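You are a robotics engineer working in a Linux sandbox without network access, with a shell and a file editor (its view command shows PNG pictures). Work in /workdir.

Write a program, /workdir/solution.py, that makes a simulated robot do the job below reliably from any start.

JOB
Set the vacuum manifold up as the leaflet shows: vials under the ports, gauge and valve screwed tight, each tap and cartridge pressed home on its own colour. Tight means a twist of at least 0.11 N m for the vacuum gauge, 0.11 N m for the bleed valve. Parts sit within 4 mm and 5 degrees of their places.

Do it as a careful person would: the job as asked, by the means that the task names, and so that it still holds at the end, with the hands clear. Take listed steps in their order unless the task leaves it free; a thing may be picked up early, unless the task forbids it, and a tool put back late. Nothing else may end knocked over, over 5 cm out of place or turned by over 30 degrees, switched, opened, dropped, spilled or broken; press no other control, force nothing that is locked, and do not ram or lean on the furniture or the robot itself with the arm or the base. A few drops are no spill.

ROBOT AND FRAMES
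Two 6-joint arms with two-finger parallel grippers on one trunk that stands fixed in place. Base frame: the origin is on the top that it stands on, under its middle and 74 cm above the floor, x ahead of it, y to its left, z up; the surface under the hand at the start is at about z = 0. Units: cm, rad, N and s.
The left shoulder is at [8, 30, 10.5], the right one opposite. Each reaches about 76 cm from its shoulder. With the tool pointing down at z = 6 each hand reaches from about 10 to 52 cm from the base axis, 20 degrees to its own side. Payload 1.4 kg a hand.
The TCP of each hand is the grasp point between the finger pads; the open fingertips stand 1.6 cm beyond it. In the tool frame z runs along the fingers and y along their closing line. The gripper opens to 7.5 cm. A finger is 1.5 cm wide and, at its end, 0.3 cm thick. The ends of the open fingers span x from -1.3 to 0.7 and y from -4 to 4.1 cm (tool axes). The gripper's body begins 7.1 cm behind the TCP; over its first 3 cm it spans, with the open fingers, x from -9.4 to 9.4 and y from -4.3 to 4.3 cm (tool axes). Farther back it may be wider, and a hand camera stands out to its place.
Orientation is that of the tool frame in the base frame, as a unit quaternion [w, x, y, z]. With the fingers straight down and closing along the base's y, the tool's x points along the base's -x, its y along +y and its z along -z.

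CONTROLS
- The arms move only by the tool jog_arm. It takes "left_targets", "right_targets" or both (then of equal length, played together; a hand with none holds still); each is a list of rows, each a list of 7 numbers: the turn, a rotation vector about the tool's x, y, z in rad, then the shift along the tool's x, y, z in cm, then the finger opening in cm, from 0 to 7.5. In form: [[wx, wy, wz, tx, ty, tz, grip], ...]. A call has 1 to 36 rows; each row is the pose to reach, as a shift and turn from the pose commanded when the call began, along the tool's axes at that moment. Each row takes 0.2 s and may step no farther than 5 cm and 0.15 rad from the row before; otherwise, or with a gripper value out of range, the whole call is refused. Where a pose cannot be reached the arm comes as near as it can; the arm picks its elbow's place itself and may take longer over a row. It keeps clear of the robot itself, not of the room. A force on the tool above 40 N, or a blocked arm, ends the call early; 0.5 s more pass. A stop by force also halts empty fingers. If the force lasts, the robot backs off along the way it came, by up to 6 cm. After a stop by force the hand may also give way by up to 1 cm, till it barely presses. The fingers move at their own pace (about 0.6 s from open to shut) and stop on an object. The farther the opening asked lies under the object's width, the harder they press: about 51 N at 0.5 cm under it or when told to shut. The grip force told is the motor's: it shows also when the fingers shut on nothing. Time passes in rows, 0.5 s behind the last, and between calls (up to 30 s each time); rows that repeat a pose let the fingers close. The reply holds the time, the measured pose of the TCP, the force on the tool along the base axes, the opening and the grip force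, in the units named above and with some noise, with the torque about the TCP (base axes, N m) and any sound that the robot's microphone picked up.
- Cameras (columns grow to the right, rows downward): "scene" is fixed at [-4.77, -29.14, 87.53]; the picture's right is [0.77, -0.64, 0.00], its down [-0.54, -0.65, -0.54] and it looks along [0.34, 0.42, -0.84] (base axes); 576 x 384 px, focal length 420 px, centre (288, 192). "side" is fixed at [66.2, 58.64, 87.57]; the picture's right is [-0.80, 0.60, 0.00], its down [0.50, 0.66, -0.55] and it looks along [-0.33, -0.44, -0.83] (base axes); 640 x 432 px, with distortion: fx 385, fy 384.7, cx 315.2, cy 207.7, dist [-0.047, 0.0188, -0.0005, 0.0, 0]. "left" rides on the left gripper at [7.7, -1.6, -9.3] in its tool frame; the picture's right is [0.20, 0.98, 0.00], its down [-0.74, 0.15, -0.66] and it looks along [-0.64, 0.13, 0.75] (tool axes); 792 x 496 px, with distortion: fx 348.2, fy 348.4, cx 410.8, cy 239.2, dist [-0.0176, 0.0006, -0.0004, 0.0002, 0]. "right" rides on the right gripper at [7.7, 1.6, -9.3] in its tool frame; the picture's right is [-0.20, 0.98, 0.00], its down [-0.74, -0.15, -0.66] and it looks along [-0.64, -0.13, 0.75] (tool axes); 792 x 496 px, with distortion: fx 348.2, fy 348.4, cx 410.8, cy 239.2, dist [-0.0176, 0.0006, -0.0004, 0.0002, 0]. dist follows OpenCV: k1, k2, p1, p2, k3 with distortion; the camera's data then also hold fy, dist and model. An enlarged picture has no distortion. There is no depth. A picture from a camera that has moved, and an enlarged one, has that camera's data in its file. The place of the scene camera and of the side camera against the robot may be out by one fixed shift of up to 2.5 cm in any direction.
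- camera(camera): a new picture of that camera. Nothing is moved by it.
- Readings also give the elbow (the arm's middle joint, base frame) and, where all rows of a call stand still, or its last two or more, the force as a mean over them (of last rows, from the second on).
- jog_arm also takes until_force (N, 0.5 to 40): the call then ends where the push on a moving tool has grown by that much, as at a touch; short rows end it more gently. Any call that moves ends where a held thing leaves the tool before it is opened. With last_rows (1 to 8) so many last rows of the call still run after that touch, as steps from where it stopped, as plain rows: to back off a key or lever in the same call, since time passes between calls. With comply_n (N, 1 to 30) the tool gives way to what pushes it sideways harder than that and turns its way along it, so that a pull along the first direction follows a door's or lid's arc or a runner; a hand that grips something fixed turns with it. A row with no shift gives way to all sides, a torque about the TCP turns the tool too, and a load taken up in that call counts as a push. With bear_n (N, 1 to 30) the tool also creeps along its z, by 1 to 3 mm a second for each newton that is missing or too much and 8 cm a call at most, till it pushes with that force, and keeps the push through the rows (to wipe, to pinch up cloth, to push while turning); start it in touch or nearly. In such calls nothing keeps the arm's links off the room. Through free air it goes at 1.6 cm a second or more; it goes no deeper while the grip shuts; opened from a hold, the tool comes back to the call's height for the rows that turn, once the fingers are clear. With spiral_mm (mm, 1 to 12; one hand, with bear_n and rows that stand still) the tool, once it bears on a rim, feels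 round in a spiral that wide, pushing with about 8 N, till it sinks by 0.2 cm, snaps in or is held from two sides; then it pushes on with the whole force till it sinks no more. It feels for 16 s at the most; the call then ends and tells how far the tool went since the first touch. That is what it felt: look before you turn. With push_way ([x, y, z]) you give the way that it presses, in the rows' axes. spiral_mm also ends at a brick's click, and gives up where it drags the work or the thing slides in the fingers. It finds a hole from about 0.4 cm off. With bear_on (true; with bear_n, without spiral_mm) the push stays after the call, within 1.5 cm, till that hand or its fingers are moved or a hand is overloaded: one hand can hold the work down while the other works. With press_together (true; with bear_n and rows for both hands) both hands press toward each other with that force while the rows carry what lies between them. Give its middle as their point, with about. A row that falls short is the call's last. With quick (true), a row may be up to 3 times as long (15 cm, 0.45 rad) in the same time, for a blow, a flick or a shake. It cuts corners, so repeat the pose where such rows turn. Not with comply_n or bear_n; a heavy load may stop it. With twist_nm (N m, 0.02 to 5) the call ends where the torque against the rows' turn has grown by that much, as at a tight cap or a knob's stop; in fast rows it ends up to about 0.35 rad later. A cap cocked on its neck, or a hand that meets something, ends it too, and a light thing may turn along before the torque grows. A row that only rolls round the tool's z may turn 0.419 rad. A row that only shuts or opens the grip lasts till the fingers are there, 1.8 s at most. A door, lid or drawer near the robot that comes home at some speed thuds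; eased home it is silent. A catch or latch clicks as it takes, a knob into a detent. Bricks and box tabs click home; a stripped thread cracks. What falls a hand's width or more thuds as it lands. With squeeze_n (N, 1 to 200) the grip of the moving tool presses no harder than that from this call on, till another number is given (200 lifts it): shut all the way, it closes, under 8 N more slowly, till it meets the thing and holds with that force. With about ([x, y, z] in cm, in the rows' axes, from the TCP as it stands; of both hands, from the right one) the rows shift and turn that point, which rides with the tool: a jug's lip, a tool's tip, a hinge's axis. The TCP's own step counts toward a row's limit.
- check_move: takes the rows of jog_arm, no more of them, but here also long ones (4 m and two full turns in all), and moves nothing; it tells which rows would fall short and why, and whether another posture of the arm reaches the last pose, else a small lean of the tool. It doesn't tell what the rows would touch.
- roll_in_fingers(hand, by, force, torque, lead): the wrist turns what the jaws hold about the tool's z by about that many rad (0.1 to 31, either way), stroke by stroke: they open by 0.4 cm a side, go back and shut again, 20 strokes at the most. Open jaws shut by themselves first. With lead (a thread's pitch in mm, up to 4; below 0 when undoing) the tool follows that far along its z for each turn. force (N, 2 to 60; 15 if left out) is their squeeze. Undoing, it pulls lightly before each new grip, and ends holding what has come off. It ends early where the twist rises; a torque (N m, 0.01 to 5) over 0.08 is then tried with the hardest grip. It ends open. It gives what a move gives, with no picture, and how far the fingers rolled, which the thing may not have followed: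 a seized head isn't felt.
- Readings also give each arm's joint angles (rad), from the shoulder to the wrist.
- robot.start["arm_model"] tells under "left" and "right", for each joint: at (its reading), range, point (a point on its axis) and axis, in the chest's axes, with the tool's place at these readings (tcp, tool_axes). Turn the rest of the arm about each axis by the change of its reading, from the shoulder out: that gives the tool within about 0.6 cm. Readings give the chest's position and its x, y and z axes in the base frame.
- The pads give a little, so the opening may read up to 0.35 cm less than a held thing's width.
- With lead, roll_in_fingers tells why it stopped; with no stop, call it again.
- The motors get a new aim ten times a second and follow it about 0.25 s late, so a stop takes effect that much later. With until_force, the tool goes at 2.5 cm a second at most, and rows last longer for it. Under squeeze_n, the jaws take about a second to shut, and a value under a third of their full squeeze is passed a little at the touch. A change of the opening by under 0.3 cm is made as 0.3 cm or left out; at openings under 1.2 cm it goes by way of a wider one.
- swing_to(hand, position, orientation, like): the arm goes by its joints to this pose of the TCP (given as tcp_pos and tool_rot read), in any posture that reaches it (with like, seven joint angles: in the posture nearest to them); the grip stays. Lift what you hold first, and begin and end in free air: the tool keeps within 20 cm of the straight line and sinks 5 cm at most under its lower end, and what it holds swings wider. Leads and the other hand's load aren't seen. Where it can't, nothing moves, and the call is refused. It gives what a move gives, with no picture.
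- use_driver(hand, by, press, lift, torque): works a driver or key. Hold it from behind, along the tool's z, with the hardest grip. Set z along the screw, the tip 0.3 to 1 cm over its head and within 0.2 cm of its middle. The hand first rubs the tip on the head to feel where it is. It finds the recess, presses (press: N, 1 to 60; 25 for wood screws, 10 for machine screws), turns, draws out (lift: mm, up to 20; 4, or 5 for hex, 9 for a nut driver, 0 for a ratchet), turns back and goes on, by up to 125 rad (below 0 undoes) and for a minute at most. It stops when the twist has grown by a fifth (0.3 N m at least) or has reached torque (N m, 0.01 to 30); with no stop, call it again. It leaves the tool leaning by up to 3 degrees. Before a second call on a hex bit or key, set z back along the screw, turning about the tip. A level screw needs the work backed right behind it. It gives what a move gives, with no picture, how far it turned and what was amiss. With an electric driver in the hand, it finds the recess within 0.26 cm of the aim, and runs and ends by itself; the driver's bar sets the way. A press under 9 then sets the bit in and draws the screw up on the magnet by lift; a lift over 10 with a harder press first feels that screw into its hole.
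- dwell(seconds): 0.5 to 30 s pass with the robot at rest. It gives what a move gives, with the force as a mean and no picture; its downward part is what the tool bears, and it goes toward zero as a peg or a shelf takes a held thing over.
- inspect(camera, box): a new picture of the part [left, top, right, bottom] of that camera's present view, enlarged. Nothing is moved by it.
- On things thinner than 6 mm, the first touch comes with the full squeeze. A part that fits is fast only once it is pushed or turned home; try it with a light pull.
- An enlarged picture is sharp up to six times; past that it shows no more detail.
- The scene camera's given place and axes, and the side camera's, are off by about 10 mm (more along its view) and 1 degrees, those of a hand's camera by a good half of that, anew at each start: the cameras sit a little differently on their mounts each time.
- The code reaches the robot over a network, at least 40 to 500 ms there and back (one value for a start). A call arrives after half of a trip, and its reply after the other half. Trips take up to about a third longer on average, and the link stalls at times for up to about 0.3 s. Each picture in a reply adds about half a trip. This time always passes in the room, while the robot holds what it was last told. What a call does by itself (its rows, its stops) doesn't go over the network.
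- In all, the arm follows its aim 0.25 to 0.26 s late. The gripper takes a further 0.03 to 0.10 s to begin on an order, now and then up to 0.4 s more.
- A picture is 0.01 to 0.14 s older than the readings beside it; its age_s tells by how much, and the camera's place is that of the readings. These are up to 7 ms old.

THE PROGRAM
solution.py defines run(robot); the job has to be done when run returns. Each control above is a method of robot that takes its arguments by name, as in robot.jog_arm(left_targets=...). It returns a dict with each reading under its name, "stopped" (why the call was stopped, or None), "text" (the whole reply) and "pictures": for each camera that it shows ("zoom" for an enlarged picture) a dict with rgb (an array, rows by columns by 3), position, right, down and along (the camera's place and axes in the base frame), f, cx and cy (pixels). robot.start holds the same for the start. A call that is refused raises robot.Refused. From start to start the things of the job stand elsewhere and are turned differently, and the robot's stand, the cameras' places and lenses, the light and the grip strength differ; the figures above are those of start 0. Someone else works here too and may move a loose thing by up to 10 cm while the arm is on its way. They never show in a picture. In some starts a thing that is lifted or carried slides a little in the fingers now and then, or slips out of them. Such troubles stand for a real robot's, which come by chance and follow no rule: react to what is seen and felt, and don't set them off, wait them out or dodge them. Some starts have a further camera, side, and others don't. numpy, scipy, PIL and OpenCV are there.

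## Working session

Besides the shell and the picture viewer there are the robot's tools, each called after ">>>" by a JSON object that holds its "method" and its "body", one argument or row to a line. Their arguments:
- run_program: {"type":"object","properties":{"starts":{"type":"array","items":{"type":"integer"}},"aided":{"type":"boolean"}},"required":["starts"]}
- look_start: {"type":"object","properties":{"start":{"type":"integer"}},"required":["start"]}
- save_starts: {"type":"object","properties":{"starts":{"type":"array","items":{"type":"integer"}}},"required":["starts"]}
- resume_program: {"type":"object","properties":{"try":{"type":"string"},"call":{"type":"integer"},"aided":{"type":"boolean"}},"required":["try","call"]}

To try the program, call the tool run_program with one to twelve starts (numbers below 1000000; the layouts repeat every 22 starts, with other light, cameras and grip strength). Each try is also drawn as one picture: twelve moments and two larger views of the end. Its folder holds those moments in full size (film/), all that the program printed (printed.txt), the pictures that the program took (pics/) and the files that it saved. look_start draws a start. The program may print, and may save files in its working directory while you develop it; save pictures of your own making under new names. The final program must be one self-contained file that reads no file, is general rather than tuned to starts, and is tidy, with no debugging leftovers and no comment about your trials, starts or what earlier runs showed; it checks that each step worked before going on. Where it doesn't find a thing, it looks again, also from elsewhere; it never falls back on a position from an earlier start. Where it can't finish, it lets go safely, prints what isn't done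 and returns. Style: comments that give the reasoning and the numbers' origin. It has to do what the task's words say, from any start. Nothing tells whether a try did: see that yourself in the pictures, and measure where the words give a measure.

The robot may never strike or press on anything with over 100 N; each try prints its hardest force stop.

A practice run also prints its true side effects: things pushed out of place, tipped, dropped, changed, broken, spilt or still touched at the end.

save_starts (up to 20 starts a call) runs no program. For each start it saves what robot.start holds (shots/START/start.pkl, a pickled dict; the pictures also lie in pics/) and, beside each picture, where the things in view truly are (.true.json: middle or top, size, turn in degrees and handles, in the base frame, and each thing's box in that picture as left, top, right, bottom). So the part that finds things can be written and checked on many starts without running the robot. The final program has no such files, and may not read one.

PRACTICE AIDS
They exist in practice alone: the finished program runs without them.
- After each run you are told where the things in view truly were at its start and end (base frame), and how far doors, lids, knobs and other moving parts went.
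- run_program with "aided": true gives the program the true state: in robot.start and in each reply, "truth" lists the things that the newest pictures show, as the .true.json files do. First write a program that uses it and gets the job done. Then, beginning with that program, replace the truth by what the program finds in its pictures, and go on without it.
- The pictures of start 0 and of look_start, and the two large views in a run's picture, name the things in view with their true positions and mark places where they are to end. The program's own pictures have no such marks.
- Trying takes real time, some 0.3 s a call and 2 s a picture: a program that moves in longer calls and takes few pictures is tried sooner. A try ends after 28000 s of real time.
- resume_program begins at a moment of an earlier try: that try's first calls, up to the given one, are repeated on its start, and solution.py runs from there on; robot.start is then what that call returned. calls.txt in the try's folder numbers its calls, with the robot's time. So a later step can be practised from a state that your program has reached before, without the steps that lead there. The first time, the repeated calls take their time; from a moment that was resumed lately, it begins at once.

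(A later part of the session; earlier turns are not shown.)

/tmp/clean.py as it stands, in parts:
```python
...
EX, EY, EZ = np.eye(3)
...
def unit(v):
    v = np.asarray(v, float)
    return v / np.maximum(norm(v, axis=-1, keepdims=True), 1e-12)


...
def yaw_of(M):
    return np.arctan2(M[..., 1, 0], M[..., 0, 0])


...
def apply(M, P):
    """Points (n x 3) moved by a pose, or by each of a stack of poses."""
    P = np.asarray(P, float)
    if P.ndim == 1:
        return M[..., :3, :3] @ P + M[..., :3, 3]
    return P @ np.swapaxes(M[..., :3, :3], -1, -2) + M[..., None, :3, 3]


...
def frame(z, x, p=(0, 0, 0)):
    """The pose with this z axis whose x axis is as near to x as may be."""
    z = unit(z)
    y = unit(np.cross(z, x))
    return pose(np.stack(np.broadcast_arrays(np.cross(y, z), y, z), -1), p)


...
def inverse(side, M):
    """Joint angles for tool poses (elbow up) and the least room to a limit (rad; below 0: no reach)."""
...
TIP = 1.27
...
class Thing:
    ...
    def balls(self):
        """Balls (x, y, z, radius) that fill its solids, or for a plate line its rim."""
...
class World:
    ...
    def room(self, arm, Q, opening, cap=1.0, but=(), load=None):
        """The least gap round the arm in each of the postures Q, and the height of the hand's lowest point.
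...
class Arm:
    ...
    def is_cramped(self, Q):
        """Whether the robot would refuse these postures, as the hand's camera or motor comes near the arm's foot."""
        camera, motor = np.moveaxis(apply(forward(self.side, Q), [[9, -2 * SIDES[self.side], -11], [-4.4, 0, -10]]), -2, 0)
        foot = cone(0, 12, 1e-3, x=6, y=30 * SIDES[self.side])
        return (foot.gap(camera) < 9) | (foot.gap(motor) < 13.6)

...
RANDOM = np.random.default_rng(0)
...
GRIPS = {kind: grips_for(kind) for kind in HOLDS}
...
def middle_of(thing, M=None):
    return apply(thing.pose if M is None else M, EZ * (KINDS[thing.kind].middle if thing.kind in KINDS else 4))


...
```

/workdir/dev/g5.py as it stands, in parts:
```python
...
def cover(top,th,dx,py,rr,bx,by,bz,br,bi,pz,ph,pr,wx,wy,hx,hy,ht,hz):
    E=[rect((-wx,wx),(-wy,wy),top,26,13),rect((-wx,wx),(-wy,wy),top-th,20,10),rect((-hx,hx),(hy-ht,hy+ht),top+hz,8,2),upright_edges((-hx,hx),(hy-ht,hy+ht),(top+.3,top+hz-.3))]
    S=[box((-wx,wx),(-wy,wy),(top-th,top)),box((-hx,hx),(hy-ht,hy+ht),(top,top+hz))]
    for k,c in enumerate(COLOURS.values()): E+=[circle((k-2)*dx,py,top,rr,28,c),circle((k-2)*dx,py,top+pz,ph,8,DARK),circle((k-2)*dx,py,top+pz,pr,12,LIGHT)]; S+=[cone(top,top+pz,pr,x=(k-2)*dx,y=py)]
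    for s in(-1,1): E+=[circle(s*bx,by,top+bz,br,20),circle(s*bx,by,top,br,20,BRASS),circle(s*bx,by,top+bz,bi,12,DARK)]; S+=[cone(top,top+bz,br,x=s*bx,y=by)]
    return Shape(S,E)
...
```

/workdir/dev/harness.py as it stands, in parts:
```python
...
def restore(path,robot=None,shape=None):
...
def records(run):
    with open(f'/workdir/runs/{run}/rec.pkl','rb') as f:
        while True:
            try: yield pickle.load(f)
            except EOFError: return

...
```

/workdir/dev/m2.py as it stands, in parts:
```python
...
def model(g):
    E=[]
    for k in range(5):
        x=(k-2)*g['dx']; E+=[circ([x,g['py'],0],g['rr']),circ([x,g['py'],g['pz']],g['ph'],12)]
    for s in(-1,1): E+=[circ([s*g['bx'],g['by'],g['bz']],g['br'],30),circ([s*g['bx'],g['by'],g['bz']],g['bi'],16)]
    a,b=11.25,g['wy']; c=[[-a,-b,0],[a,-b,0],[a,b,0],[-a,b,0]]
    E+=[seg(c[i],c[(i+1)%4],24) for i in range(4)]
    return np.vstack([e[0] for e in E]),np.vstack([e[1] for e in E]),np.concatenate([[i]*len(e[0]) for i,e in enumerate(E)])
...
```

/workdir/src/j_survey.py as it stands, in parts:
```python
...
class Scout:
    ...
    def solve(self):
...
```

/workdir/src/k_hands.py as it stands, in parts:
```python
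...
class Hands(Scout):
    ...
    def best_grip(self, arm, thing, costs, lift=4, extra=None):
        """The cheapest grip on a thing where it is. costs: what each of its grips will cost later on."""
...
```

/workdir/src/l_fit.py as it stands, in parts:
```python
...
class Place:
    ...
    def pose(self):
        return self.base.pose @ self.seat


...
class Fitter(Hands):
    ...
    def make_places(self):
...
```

View /workdir/v/a.png

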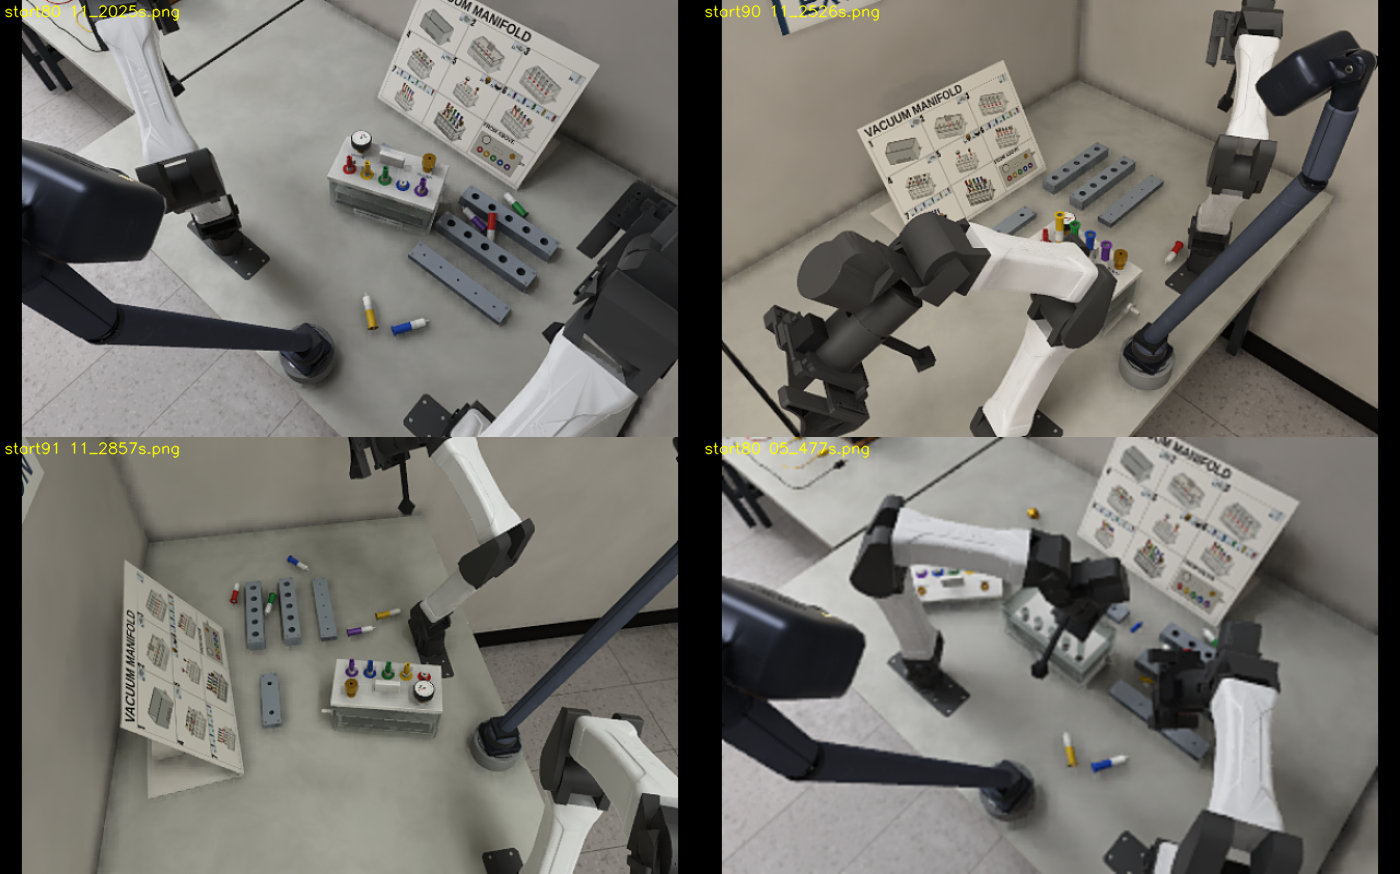

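```bash
cd /workdir/dev; grep -v "post\|paint" ../runs/018_start91/log.txt | sed -n '/\[133 /,/\[281 /p' | grep -A1 "peck\|sink\|down\|SET" | grep -v "^--\|PLAN" | cut -c1-190; echo; grep -v "post\|paint" ../runs/018_start91/log.txt | sed -n '/\[840 /,$p' | cut -c1-175 | head -90
```

```text
[133 t338 c43 p46] SET rack
[150 t371 c43 p51]    peck 0 start [ 0.04  0.03 -0.08] left [ 0.05 -0.04  2.77] force [2.4 1.9 3.4]
[151 t373 c43 p51]    sink 1.3 [0.06 0.08 1.34] force [1.2 2.5 3. ]
[154 t376 c43 p51]    down [-0.04  0.1   0.32] force [-1.2  3.2  2.9]
[159 t381 c44 p53]    measure part [0.81 0.53] rack [0.66 0.53] grip [-0.9   1.1   0.    0.03 -0.08  0.13] base [ 0.2  -0.1  -0.2  -0.07  0.07  0.06] cam [-0.1   0.1   0.    0.21  0.12 -0.14
[159 t381 c44 p53] SET vial 1
[182 t427 c45 p58]    peck 0 start [0.04 0.03 0.09] left [ 0.1  -0.01  2.86] force [2.6 0.7 2.6]
[183 t428 c45 p58]    sink 1.3 [-0.   -0.07  1.13] force [2.  0.  3.3]
[184 t430 c45 p58]    down [-0.01 -0.03  0.26] force [4.3 0.6 3. ]
[189 t435 c45 p60]    measure part [0.87 0.53] rack [0.62 0.62] grip [0.2  0.6  0.   0.03 0.01 0.2 ] base [-0.    0.2   0.2   0.05  0.02  0.05] cam [-0.1   0.    0.3  -0.16  0.08 -0.04] 
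[189 t435 c45 p60] SET vial 2
[208 t465 c46 p65]    peck 0 start [-0.01  0.02  0.39] left [-0.03  0.06  3.  ] force [-0.7  2.1  2.7]
[209 t466 c46 p65]    sink 1.3 [0.05 0.03 1.36] force [ 0.7 -1.6  2.8]
[210 t468 c46 p65]    down [-0.11  0.11  0.25] force [ 0.9 -0.9  4. ]
[215 t472 c46 p67]    measure part [0.74 0.6 ] rack [0.54 0.58] grip [-0.8  -1.2   0.   -0.02 -0.    0.18] base [-0.1  -0.1  -0.5  -0.12  0.01  0.03] cam [ 0.    0.1  -0.1  -0.13  0.11  0.  
[215 t472 c46 p67] SET vial 3
[242 t518 c48 p72]    peck 0 start [-0.02  0.15  0.15] left [0.11 0.36 3.06] force [0. 2. 3.]
[243 t519 c48 p72]    sink 1.3 [0.06 0.03 1.24] force [ 0.5 -1.3  2.6]
[244 t520 c48 p72]    down [0.25 0.38 0.93] force [2.2 1.5 8.1]
[249 t525 c49 p74]    measure part [0.73 0.48] rack [0.65 0.  ] grip [-1.    4.2   0.    0.08 -0.06 -0.04] base [ 0.1  -0.   -0.7  -0.01 -0.26 -0.02] cam [-0.1   0.    0.    0.14  0.42  0.06
[249 t525 c49 p74] SET vial 4
[272 t572 c52 p79]    peck 0 start [ 0.03  0.02 -0.13] left [ 0.1  -0.09  2.8 ] force [5.2 0.5 2.7]
[273 t574 c52 p79]    sink 1.3 [0.12 0.12 1.26] force [ 0.1 -0.8  2.7]
[276 t577 c52 p79]    down [0.04 0.09 0.09] force [1.5 2.4 5.5]
[281 t582 c52 p81]    measure part [0.88 0.66] rack [0.63 0.54] grip [ 0.4  -0.1   0.    0.07 -0.    0.2 ] base [ 0.    0.   -0.1  -0.04  0.07  0.06] cam [-0.2   0.1   0.   -0.08  0.24 -0.13

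[840 t1632 c83 p200] TROUBLE the jaws have not shut on the red tap as they should
[840 t1632 c83 p200] PLAN red tap 11.6
[843 t1642 c83 p201] take red tap right slant 78 width 1.12 open 2.9 askew 0 score 1.0 85 moved [-0.21  0.27  0.  ] at [ 25.57 -45.3    0.59]
[846 t1647 c83 p201]    close on [-0.05 -0.04 -0.01] [-0.05 -0.04 -0.01] spare 0.9
[847 t1649 c83 p201]    opening 0.98 want 1.12
[849 t1651 c83 p202]    in hand 0.97 66 [ 0.    0.8  -0.1   0.12 -0.    0.07] opening 0.98
[849 t1651 c84 p202] stage red tap 40 cost 9.0 [14.88 14.64  0.59] slope 0.0
[853 t1668 c84 p203]    in hand 0.98 66 [-0.1   0.1   0.1  -0.01 -0.    0.  ] opening 0.98
[856 t1674 c85 p203] PLAN red tap 6.5
[859 t1688 c85 p204] take red tap left slant 61 width 1.12 open 2.9 askew 0 score 0.98 88 moved [0.36 0.18 0.02] at [14.88 14.64  0.59]
[865 t1696 c85 p204]    close on [ 0.04 -0.09  0.11] [ 0.04 -0.05  0.07] spare 0.9
[866 t1698 c85 p204]    opening 0.92 want 1.12
[868 t1700 c85 p205]    in hand 0.97 70 [ 0.1   3.2  -0.2   0.24  0.    0.1 ] opening 0.92
[871 t1708 c85 p207]    measure part [0.9 0. ] cover [0.53 0.  ] grip [-0.1   0.6   0.    0.   -0.   -0.01] base [-0.1  -0.    0.4  -0.33 -0.   -0.12] cam [0. 0. 0. 0. 0. 0.] 
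        offset [0.36 0.36 2.22] tilt [ 0.7 -0.7] yaw -18.6
[874 t1709 c85 p209]    measure part [0 0] cover [0.56 0.  ] grip [0. 0. 0. 0. 0. 0.] base [ 0.   -0.   -0.2   0.14  0.09  0.07] cam [0. 0. 0. 0. 0. 0.] 
        offset [-0.32  0.06  1.  ] tilt [1.2 0.7] yaw -18.2
[877 t1711 c85 p211]    measure part [0.89 0.  ] cover [0.52 0.  ] grip [ 0.    0.3   0.    0.02  0.01 -0.  ] base [ 0.   -0.1   0.2  -0.21  0.03 -0.04] cam [0. 0. 0. 0. 0. 0.
        offset [ 0.43 -0.05  2.16] tilt [ 0.2 -0.4] yaw -18.9
[879 t1715 c85 p211]    peck 0 start [-0.05 -0.04  0.17] left [0.12 0.   0.74] force [-1.8  0.2  4.2]
[881 t1715 c86 p213]    measure part [0 0] cover [0.67 0.  ] grip [0. 0. 0. 0. 0. 0.] base [ 0.   -0.    0.    0.04 -0.03  0.05] cam [0. 0. 0. 0. 0. 0.] 
        offset [ 0.04 -0.01  0.66] tilt [-1.6 -1. ] yaw -19.5
[884 t1721 c86 p213]    peck 1 start [0.02 0.   0.3 ] left [0.23 0.06 0.39] force [1.  0.7 3.7]
[886 t1721 c86 p215]    measure part [0 0] cover [0.58 0.  ] grip [0. 0. 0. 0. 0. 0.] base [ 0.   -0.   -0.1   0.04  0.05 -0.01] cam [0. 0. 0. 0. 0. 0.] 
        offset [ 0.16 -0.06  0.39] tilt [-0.9 -0.6] yaw -19.0
[892 t1730 c86 p215]    peck 2 start [ 0.05 -0.06  0.19] left [0.16 0.19 0.81] force [ 1.8 -0.7  5. ]
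[894 t1730 c86 p217]    measure part [0 0] cover [0.67 0.  ] grip [0. 0. 0. 0. 0. 0.] base [ 0.    0.    0.1   0.04 -0.04  0.04] cam [0. 0. 0. 0. 0. 0.] 
        offset [0.1  0.18 0.77] tilt [-1.6 -1.4] yaw -19.0
[898 t1736 c86 p217]    peck 3 start [-0.06 -0.01 -0.01] left [-0.21 -0.09  0.58] force [ 3.1 -0.2  5.7]
[900 t1736 c86 p219]    measure part [0 0] cover [0.55 0.  ] grip [0. 0. 0. 0. 0. 0.] base [-0.    0.   -0.    0.03  0.04 -0.04] cam [0. 0. 0. 0. 0. 0.] 
        offset [-0.27 -0.12  0.68] tilt [-1.3 -0.4] yaw -19.4
[906 t1745 c86 p219]    peck 4 start [-0.16  0.23  0.09] left [ 0.06 -0.44  0.7 ] force [ 2.3 -0.1  7.3]
[908 t1745 c86 p221]    measure part [0 0] cover [0.58 0.  ] grip [0. 0. 0. 0. 0. 0.] base [0.   0.1  0.   0.05 0.04 0.  ] cam [0. 0. 0. 0. 0. 0.] 
        offset [-0.   -0.52  0.71] tilt [-1.1  0.3] yaw -19.0
[917 t1756 c86 p221]    peck 5 start [-0.06  0.11  0.16] left [-0.12  0.21 -0.04] force [ 2.7 -0.3  4.7]
[919 t1756 c87 p223]    measure part [0.77 0.  ] cover [0.62 0.  ] grip [ 0.4   0.4   0.1  -0.05  0.05  0.07] base [ 0.1  -0.2  -0.1  -0.03 -0.04 -0.06] cam [0. 0. 0. 0. 0. 0.
        offset [-0.14  0.33  0.13] tilt [ 0.1 -0.1] yaw -18.0
[924 t1764 c87 p223]    peck 6 start [-0.  -0.  -0.1] left [-0.4  -0.31  0.12] force [ 0.  -0.8  3.4]
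[926 t1764 c87 p225]    measure part [0 0] cover [0.6 0. ] grip [0. 0. 0. 0. 0. 0.] base [ 0.1  -0.   -0.   -0.04  0.03  0.02] cam [0. 0. 0. 0. 0. 0.] 
        offset [-0.39 -0.32  0.13] tilt [-0.2  0.1] yaw -18.4
[929 t1770 c87 p225]    peck 7 start [-0.02  0.04  0.3 ] left [-0.07 -0.08  0.13] force [1.4 2.6 6.7]
[931 t1770 c87 p227]    measure part [0 0] cover [0.64 0.  ] grip [0. 0. 0. 0. 0. 0.] base [-0.   -0.   -0.2  -0.03  0.01  0.02] cam [0. 0. 0. 0. 0. 0.] 
        offset [-0.07 -0.1   0.12] tilt [-0.1  0. ] yaw -18.4
[932 t1772 c87 p227]    press 8 of 36 [ 0.02 -0.06  0.26] [ 0.9 -0.6  9.1] lean [-0.6 -0.2 -0. ] open 0.9 snaps 0
[933 t1774 c87 p227]    press 18 of 36 [ 0.01 -0.07  0.22] [ 0.3 -1.5  8.7] lean [ 0.2  0.2 -0. ] open 0.9 snaps 0
[934 t1778 c87 p227]    press 23 of 36 [-0.03 -0.1   0.23] [ 1.1 -2.4  9.9] lean [ 0.2  0.2 -0. ] open 0.9 snaps 0
[935 t1781 c87 p227]    press 27 of 36 [ 0.07 -0.02  0.28] [ 0.1 -0.3  8. ] lean [-0.1  0.  -0. ] open 0.9 snaps 0
[936 t1785 c87 p227]    press 31 of 36 [ 0.03 -0.06  0.25] [0.2 0.1 8.9] lean [-0.   0.1 -0. ] open 0.9 snaps 0
[937 t1789 c87 p227]    press 29 of 37 [ 0.05 -0.16  0.24] [-0.6  0.5  9.1] lean [0.2 0.9 0.2] open 0.9 snaps 0
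[938 t1792 c87 p227]    press 29 of 35 [ 0.14 -0.25  0.23] [ 2.7 -3.4 10. ] lean [-1.6  0.4 -0.2] open 0.9 snaps 0
[939 t1796 c87 p227]    press 29 of 35 [-0.01 -0.06  0.3 ] [ 1.7 -0.6  9.3] lean [-0.3 -0.9  0.2] open 0.9 snaps 0
[940 t1800 c87 p227]    press 29 of 38 [-0.02 -0.07  0.25] [-0.2  0.1  9.8] lean [2.  0.1 0.3] open 0.9 snaps 0
[941 t1802 c87 p227]    eased [-0.1  -0.16  0.02] [ 2.8 -3.9  3.9]
[943 t1802 c87 p229]    measure part [0 0] cover [0.64 0.  ] grip [0. 0. 0. 0. 0. 0.] base [ 0.   -0.    0.2   0.08 -0.08 -0.08] cam [0. 0. 0. 0. 0. 0.] 
        offset [-0.2  -0.06  0.11] tilt [1.3 0.1] yaw -18.3
[947 t1806 c87 p231]    measure part [0 0] cover [0.51 0.  ] grip [0. 0. 0. 0. 0. 0.] base [-0.    0.    0.3  -0.04 -0.03  0.04] cam [0. 0. 0. 0. 0. 0.] 
        offset [-0.04  0.11  0.04] tilt [-0. -0.] yaw -18.9
[950 t1816 c89 p233]    measure part [0 0] cover [0.52 0.5 ] grip [0. 0. 0. 0. 0. 0.] base [-0.1  -0.1  -0.1   0.05 -0.02 -0.  ] cam [ 0.   -0.2  -0.1   0.22 -0.    0.08] 
        offset [-0.09  0.13  0.04] tilt [ 0.1 -0.1] yaw -18.8
[950 t1816 c89 p233] TROUBLE the red tap does not sit in its place
[952 t1825 c89 p233] parts [('red tap', None)] 0
[952 t1825 c89 p233] parts [('red tap', None)] 0
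[957 t1841 c90 p235] parts [('red tap', None)] 0
[980 t1909 c92 p245] parts [('red tap', None)] 1
[985 t1924 c94 p247] parts [('red tap', None)] 1
[997 t1950 c96 p253] parts [('red tap', None)] 0
[997 t1950 c96 p253] TROUBLE the red tap was not found
[998 t1958 c97 p253] parts [('red tap', None)] 0
[998 t1958 c97 p253] parts [('red tap', None)] 0
[1002 t1966 c97 p255] parts [('red tap', None)] 0
[1024 t2029 c100 p265] parts [('red tap', None)] 1
[1029 t2046 c102 p267] parts [('red tap', None)] 1
[1041 t2080 c105 p273] parts [('red tap', 0.42)] 1
[1041 t2080 c106 p273] PLAN red tap 3.4
[1043 t2086 c106 p274] take red tap right slant 30 width 1.12 open 2.9 askew 0 score 0.24 93 moved [-0.07  0.1  -0.  ] at [ 56.93 -32.77   4.43]
[1043 t2086 c106 p274] TROUBLE the red tap is not where it was seen
[1050 t2106 c107 p277] parts [('red tap', None)] 1
[1055 t2120 c107 p279] parts [('red tap', None)] 1
[1064 t2143 c108 p283] parts [('red tap', None)] 1
[1087 t2206 c109 p293] parts [('red tap', None)] 2
[1096 t2227 c111 p297] parts [('red tap', None)] 0
[1104 t2244 c113 p301] parts [('red tap', None)] 0
[1104 t2244 c113 p301] TROUBLE the red tap was not found
[1110 t2257 c114 p304] parts [('red tap', None)] 2
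[1114 t2265 c115 p306] parts [('red tap', None)] 2
[1123 t2289 c115 p310] parts [('red tap', None)] 0
[1145 t2348 c117 p320] parts [('red tap', None)] 1
[1149 t2355 c120 p322] parts [('red tap', None)] 1
[1161 t2385 c123 p328] parts [('red tap', None)] 1
[1161 t2385 c123 p328] TROUBLE the red tap was not found
```

```bash
cd /workdir/dev; cat > t8.py <<'E'
from harness import *
from m_job import *
import glob
def files(run): return sorted(glob.glob(f'../runs/{run}/s[0-9]*.pkl'),key=lambda f:int(f.split('/s')[-1][:-4]))
fs=files('018_start90'); last=restore(fs[-2]); M=last.cartridges[0].last_pose; print(middle_of(last.cartridges[0],M),np.degrees(np.arctan2(M[1,2],M[0,2])))
n=None
for f in fs:
    c=int(f.split('/s')[-1][:-4])
    if not 740<c<945: continue
    S=restore(f); S.make_places()
    if len(S.built)==n or any(a.load for a in S.arms.values()): continue
    n=len(S.built); p=S.cartridges[0]; p.pose=M; p.failed=[]
    print(c,n,[round(S.best_grip(a,p,GRIPS[p.kind].costs).cost,1) for a in S.arms.values()])
n=None
for f in files('018_start80'):
    c=int(f.split('/s')[-1][:-4])
    if not 270<c<890: continue
    S=restore(f); S.make_places(); p=S.taps[3]
    if any(a.load for a in S.arms.values()): continue
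    print(c,len(S.built),S.cover.pose[:2,3],round(np.degrees(yaw_of(S.cover.pose))),middle_of(p),[round(S.best_grip(a,p,GRIPS[p.kind].costs).cost,1) for a in S.arms.values()])
for c,n,k,o,tag,aims in records('018_start80'):
    if 276<=c<=281: print(c,n,list(k),np.array(o.get('left_tcp_pos')),np.array(o.get('left_wrist_force')),np.array(o.get('left_joint angles')))
E
python t8.py; grep -v "post\|paint" ../runs/018_start80/log.txt | sed -n '/\[375 /,/\[520 /p' | grep "stroke\|TROUBLE\|big\|measure" | cut -c1-200 | tail -22
```

```text
[ 12.57 -29.64   0.9 ] -80.41378713177993
747 15 [np.float64(inf), np.float64(inf)]
792 16 [np.float64(inf), np.float64(inf)]
818 17 [np.float64(inf), np.float64(inf)]
861 18 [np.float64(inf), np.float64(inf)]
940 19 [np.float64(inf), np.float64(inf)]
279 8 [29.27 15.58] -88 [44.29  5.72  0.65] [np.float64(2.8), np.float64(7.6)]
280 8 [29.27 15.58] -88 [44.29  5.72  0.65] [np.float64(2.8), np.float64(7.6)]
290 8 [29.27 15.58] -88 [44.29  5.72  0.65] [np.float64(2.8), np.float64(7.6)]
307 8 [29.27 15.58] -88 [44.29  5.72  0.65] [np.float64(2.8), np.float64(7.6)]
355 8 [32.89 14.24] -71 [44.29  5.72  0.65] [np.float64(6.5), np.float64(inf)]
372 8 [32.96 14.26] -71 [44.29  5.72  0.65] [np.float64(6.7), np.float64(inf)]
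385 8 [32.88 14.32] -70 [44.29  5.72  0.65] [np.float64(6.4), np.float64(inf)]
494 8 [34.23 12.37] -67 [44.29  5.72  0.65] [np.float64(inf), np.float64(inf)]
508 8 [34.23 12.37] -67 [44.29  5.72  0.65] [np.float64(inf), np.float64(inf)]
546 8 [34.42 12.53] -65 [44.29  5.72  0.65] [np.float64(inf), np.float64(inf)]
630 9 [34.66 12.38] -67 [44.29  5.72  0.65] [np.float64(inf), np.float64(inf)]
644 9 [34.6  12.52] -67 [44.29  5.72  0.65] [np.float64(inf), np.float64(inf)]
669 9 [35.01 12.23] -66 [44.29  5.72  0.65] [np.float64(inf), np.float64(inf)]
697 10 [34.71 12.07] -67 [44.29  5.72  0.65] [np.float64(inf), np.float64(inf)]
725 11 [34.88 12.21] -68 [44.29  5.72  0.65] [np.float64(inf), np.float64(inf)]
738 11 [34.88 12.21] -68 [44.29  5.72  0.65] [np.float64(inf), np.float64(inf)]
763 12 [34.83 12.49] -67 [44.29  5.72  0.65] [np.float64(inf), np.float64(inf)]
801 13 [34.64 11.81] -68 [44.29  5.72  0.65] [np.float64(inf), np.float64(inf)]
819 13 [34.64 11.81] -68 [44.29  5.72  0.65] [np.float64(inf), np.float64(inf)]
837 13 [34.64 11.81] -68 [44.29  5.72  0.65] [np.float64(inf), np.float64(inf)]
853 13 [34.64 11.81] -68 [44.29  5.72  0.65] [np.float64(inf), np.float64(inf)]
884 14 [34.7  12.32] -67 [44.29  5.72  0.65] [np.float64(inf), np.float64(inf)]
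887 14 [34.7  12.32] -67 [44.29  5.72  0.65] [np.float64(inf), np.float64(inf)]
276 jog_arm ['left_targets'] [32.38 13.27 13.66] [ 0.8 -1.  -0.2] [ 0.69  0.15  0.    1.62  1.26  1.6  -0.86]
277 jog_arm ['left_targets'] [32.35 13.33 14.31] [-2.7  2.5 -2.9] [ 0.68  0.15  0.    1.59  1.29  1.59 -0.87]
278 camera ['camera'] None None None
279 inspect ['camera', 'box'] None None None
280 jog_arm ['left_targets'] [39.98 13.96 12.46] [ 8.2 -1.7  2.8] [0.3  0.56 0.   1.13 1.43 1.31 0.2 ]
281 swing_to ['hand', 'position', 'like', 'orientation'] [39.99 13.96 12.37] [ 2.1 -0.2  1.3] [0.3  0.56 0.   1.14 1.42 1.31 0.2 ]
[404 t773 c60 p115]    measure part [0.85 0.75] cover [0.74 0.48] grip [ 0.7   0.8   0.    0.03 -0.14 -0.01] base [-0.    0.    0.7   0.14  0.14  0.03] cam [-0.1  -0.1   0.2  -0.04 -0.01 -0.28] 
[411 t786 c60 p115]    stroke 2 slip 0.26 open 2.4 twist [0.04] friction 0.07 force [ 6.9 -4.9  3.7]
[414 t787 c60 p117]    measure part [0.84 0.  ] cover [0.62 0.53] grip [-1.8  -0.7   0.   -0.09  0.21  0.01] base [-0.   -0.   -0.3  -0.21 -0.14 -0.03] cam [-0.   -0.   -0.   -0.08 -0.12 -0.26] 
[417 t795 c60 p117]    stroke 3 slip 0.26 open 2.47 twist [0.01] friction 0.04 force [ 4.7 -1.8  3.6]
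[420 t797 c60 p119]    measure part [0.86 0.81] cover [0.77 0.48] grip [ 2.5   0.8   0.    0.   -0.13 -0.08] base [-0.   -0.    0.1   0.2   0.05  0.03] cam [-0.1  -0.    0.   -0.04  0.03 -0.28] 
[423 t806 c60 p119]    stroke 4 slip 0.26 open 2.35 twist [0.02] friction 0.09 force [3.2 0.2 4.1]
[426 t807 c60 p121]    measure part [0.85 0.75] cover [0.59 0.53] grip [-0.5  -0.8   0.   -0.07 -0.09 -0.11] base [-0.   -0.    0.    0.09 -0.09 -0.08] cam [-0.   -0.   -0.1  -0.07  0.01 -0.21] 
[429 t816 c60 p121]    stroke 5 slip 0.26 open 2.47 twist [0.02] friction 0.05 force [ 6.1 -2.8  5.8]
[432 t817 c60 p123]    measure part [0.86 0.75] cover [0.75 0.5 ] grip [ 0.1   1.2   0.    0.05 -0.16  0.04] base [0.   0.   0.5  0.11 0.17 0.06] cam [-0.1  -0.1   0.1  -0.03  0.08 -0.26] 
[435 t826 c60 p123]    stroke 6 slip 0.26 open 2.35 twist [-0.01] friction 0.05 force [ 6.1 -2.5  4.1]
[438 t827 c61 p125]    measure part [0.85 0.78] cover [0.74 0.45] grip [ 0.2  -1.1  -0.    0.1  -0.21  0.02] base [-0.1  -0.    0.5   0.16  0.1   0.06] cam [-0.   -0.    0.1  -0.04  0.   -0.32] 
[444 t839 c61 p125]    stroke 7 slip 0.26 open 2.5 twist [0.01] friction 0.08 force [ 3.3 -1.1  3.8]
[447 t840 c61 p127]    measure part [0.86 0.9 ] cover [0.67 0.51] grip [-0.2  -0.1   0.   -0.06 -0.09 -0.05] base [ 0.   -0.    0.7   0.1  -0.02  0.01] cam [-0.1  -0.1   0.2   0.01  0.03 -0.32] 
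[452 t850 c61 p127]    stroke 8 slip 0.26 open 2.35 twist [0.   0.02 0.04] friction 0.02 force [-0.7  1.2  2.3]
[455 t852 c61 p129]    measure part [0.84 0.88] cover [0.74 0.49] grip [ 0.9   0.4  -0.   -0.01 -0.19 -0.  ] base [-0.   -0.    0.2   0.22  0.09 -0.02] cam [-0.   -0.    0.   -0.03  0.03 -0.31] 
[464 t865 c61 p129]    stroke 9 slip 0.26 open 2.42 twist [0.05 0.08 0.07] friction 0.04 force [ 5.8 -4.9  1.4]
[467 t866 c61 p131]    measure part [0.91 0.  ] cover [0.68 0.45] grip [-1.9   0.    0.   -0.02  0.06  0.06] base [ 0.    0.   -0.1  -0.09  0.11 -0.04] cam [ 0.   -0.1   0.   -0.06 -0.09 -0.28] 
[476 t881 c61 p131]    stroke 10 slip 0.26 open 2.35 twist [0.01] friction 0.06 force [ 4.2 -1.4  4.1]
[479 t882 c61 p133]    measure part [0.83 0.85] cover [0.59 0.46] grip [ 2.6  -1.7   0.    0.24 -0.53 -0.05] base [-0.2  -0.1   1.5   0.5   0.23  0.11] cam [-0.3  -0.2   0.3   0.14  0.11 -0.32] 
[490 t898 c62 p133]    stroke 11 slip 0.26 open 2.5 twist [0.05 0.05 0.03] friction 0.04 force [ 3.1 -0.7  1. ]
[493 t899 c62 p135]    measure part [0.   0.84] cover [0.57 0.34] grip [ 0.4  -0.7   0.    0.29 -0.18 -0.04] base [0.   0.   0.2  0.45 0.21 0.09] cam [-0.   -0.1   0.1   0.15  0.14 -0.41] 
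[494 t901 c62 p135] TROUBLE the valve does not stand in its boss
```

```bash
cd /workdir/dev; grep -h "   down " ../runs/01[678]_start*/log.txt | sed 's/.*down//; s/[][]/ /g; s/force//' | awk '{h=int($3*10+100.5)-100; n[h]++; f[h]+=$6} END{for(k in n) print k/10,n[k],f[k]/n[k]}' | sort -n | tr '\n' ';'; echo; grep -H "   down " ../runs/01[678]_start*/log.txt | sed 's/[][]/ /g' | awk '$9>0.58' | cut -c9-130
cat > t9.py <<'E'
from harness import *
from m_job import *
import glob,time
def files(run): return sorted(glob.glob(f'../runs/{run}/s[0-9]*.pkl'),key=lambda f:int(f.split('/s')[-1][:-4]))
def case(run,name):
    S=restore(files(run)[-2]); S.make_places(); p=S.world.things[name]; p.pose=p.last_pose; p.failed=[]; return S,p
if __name__=='__main__':
  for run,name in (('018_start90','red cartridge'),('018_start80','blue tap'),('017_start76','purple cartridge')):
    S,p=case(run,name); print(run,middle_of(p),p.pose[:3,2])
    for arm in S.arms.values():
        n=20000; down=unit(RANDOM.normal(size=(n,3))*[1,1,0.7]+[0,0,-0.8]); down=down[down[:,2]<-0.25]; n=len(down)
        B=p.balls[RANDOM.integers(len(p.balls),size=n)]; top=apply(p.pose,B[:,:3])+np.outer(B[:,3]+0.2,EZ)
        tools=frame(down,RANDOM.normal(size=(n,3)),top-TIP*down)
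        k=inverse(arm.side,tools)[1]>0; tools=tools[k]
        if not len(tools): print(arm.side,'none'); continue
        Q,reach=arm.model.solve(tools,2); gap,low=S.world.room(arm,Q,0,1,[p,*S.arms.values()]); cr=arm.is_cramped(Q)
        ok=(reach>0.03)&(gap>0.1)&(low>0.1)
        print(arm.side,len(tools),'reach',(reach>0.03).sum(),'free',ok.sum(),'uncramped',(ok&~cr).sum(),'lean',np.degrees(np.arccos(-tools[ok][:,2,2])).round()[:12], 'heading',np.degrees(np.arctan2(tools[ok][:,1,2],tools[ok][:,0,2])).round()[:12])
E
python t9.py; grep -n "def hidden" -A16 ../src/b_vision.py
```

```text
0.1 9 3.93333;0.2 33 3.24545;0.3 39 3.07179;0.4 23 2.84783;0.5 20 2.795;0.6 13 2.97692;0.7 5 3.62;0.8 6 2.81667;0.9 6 4.26667;1 1 4.2;1.1 1 3.5;1.4 2 8;
016_start56/log.txt: 221 t511 c56 p76     down  0.   0.11 0.6   force   2.  -0.8  3.4 
016_start57/log.txt: 132 t321 c43 p48     down  -0.04 -0.03  0.59  force  -0.4 -0.5  3.9 
016_start57/log.txt: 161 t375 c44 p55     down   0.1  -0.05  0.6   force   0.9 -0.5  2.8 
016_start57/log.txt: 214 t467 c47 p69     down   0.2  -0.11  0.78  force   0.2 -0.4  4.1 
016_start59/log.txt: 133 t325 c50 p48     down  -0.05  0.08  0.86  force  0.8 0.4 3.8 
016_start59/log.txt: 215 t463 c54 p69     down  -0.21  0.16  0.88  force  0.9 0.6 3.7 
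016_start60/log.txt: 142 t328 c41 p51     down  -0.08 -0.11  0.66  force  0.  2.7 1.9 
016_start60/log.txt: 175 t371 c42 p62     down  0.01 0.09 0.6   force  0.9 1.2 3.  
016_start60/log.txt: 237 t453 c45 p73     down  -0.03 -0.15  1.42  force  -1.   0.1  3.4 
016_start62/log.txt: 134 t378 c47 p49     down  -0.02 -0.1   0.79  force  -0.8 -0.2  2.8 
016_start62/log.txt: 166 t426 c48 p56     down  -0.06  0.09  0.7   force   0.1 -0.3  3.2 
016_start66/log.txt: 295 t625 c152 p83     down  -0.06  0.1   0.86  force  -0.7 -0.8  3.5 
017_start68/log.txt: 130 t323 c32 p48     down  -0.13 -0.05  0.89  force  -1.9 -0.3  4.2 
017_start71/log.txt: 187 t396 c38 p61     down  0.22 0.02 0.77  force   0.1 -0.3  1.5 
017_start72/log.txt: 202 t515 c38 p66     down  0.17 0.01 0.69  force  -0.3 -1.2  7.  
017_start74/log.txt: 216 t510 c43 p72     down  -0.02  0.05  0.59  force  1.7 1.5 2.1 
017_start75/log.txt: 248 t542 c46 p91     down  0.04 0.2  1.43  force   1.  -0.8 12.6 
017_start76/log.txt: 302 t568 c48 p92     down   0.11 -0.06  0.86  force  -1.8  0.3  2.3 
017_start77/log.txt: 242 t482 c36 p64     down   0.19 -0.14  0.63  force  1.3 0.1 3.1 
018_start78/log.txt: 127 t309 c37 p44     down   0.12 -0.05  0.73  force  0.7 0.6 3.2 
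018_start79/log.txt: 252 t514 c38 p74     down  0.01 0.03 0.71  force  -1.5 -0.2  2.8 
018_start82/log.txt: 200 t422 c48 p62     down  -0.19  0.02  0.79  force  2.3 3.9 2.3 
018_start82/log.txt: 277 t528 c51 p82     down  -0.04 -0.16  0.62  force   0.6 -0.4  2.9 
018_start82/log.txt: 309 t574 c52 p89     down  -0.02 -0.06  0.77  force  -0.8  0.   3.8 
018_start84/log.txt: 139 t306 c31 p50     down  -0.19 -0.29  0.97  force   0.4 -0.7  4.2 
018_start84/log.txt: 173 t358 c32 p57     down  -0.08 -0.03  0.64  force   1.2 -0.2  2.2 
018_start88/log.txt: 234 t484 c48 p67     down  -0.09  0.13  0.83  force  3.1 1.3 2.4 
018_start91/log.txt: 244 t520 c48 p72     down  0.25 0.38 0.93  force  2.2 1.5 8.1 
018_start98/log.txt: 121 t286 c31 p45     down  0.01 0.14 1.08  force  -1.6  0.8  3.5 
018_start90 [ 12.57 -29.64   0.9 ] [ 0.17 -0.98  0.05]
left 2894 reach 2769 free 0 uncramped 0 lean [] heading []
right 9162 reach 8689 free 818 uncramped 684 lean [32. 43. 39. 44. 60. 50. 37. 28. 42. 42. 47. 48.] heading [ 160. -138. -156.  102.  176. -179.  174. -146.  155.  171. -132.  159.]
018_start80 [45.42  6.    0.64] [-1.  0. -0.]
left 4814 reach 4704 free 101 uncramped 101 lean [39. 37. 31. 36. 40. 10. 19. 20. 27. 24. 26.  3.] heading [-107. -102. -115. -117. -108.  -85. -110. -116. -103. -110. -134.   11.]
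right 3656 reach 3472 free 25 uncramped 25 lean [44. 53. 38. 36. 51. 40. 40. 36. 47. 46. 20. 45.] heading [ 83.  93.  94.  89. 102.  99.  87.  96.  92.  72.  79.  98.]
017_start76 [53.18 10.68  1.  ] [ 0.98 -0.2   0.02]
left 4554 reach 4437 free 327 uncramped 327 lean [11. 33. 47. 40. 26. 35. 19. 45. 24. 33. 21. 37.] heading [-79. -57. -93. -81. -81. -92.   2. -91.  15. -61. -89. -87.]
right 2303 reach 2209 free 87 uncramped 87 lean [39. 47. 40. 21. 47. 38. 38. 44. 45. 46. 25. 50.] heading [43. 66. 75. 31. 68. 74. 27. 71. 77. 85. 41. 68.]
154:def hidden(solids, P, eye, skin=0.03):
155-    return free_sight(solids, P, eye, skin) < 1
156-
157-
158-# An edge is a table with a row for each point on it: place, tangent, the way out, what lies inside.
159-NO_EDGES = np.zeros((0, 13))
160-
161-
162-def edge_rows(P, tangent, out, look):
163-    return np.hstack([np.broadcast_to(v, (len(P), np.shape(v)[-1])) for v in (P, tangent, out, look)])
164-
165-
166-def moved_edges(M, rows):
167-    return np.hstack([apply(M, rows[:, :3]), rows[:, 3:6] @ M[:3, :3].T, rows[:, 6:9] @ M[:3, :3].T, rows[:, 9:]])
168-
169-
170-def line(a, b, n, out=EZ, look=ANY):
```

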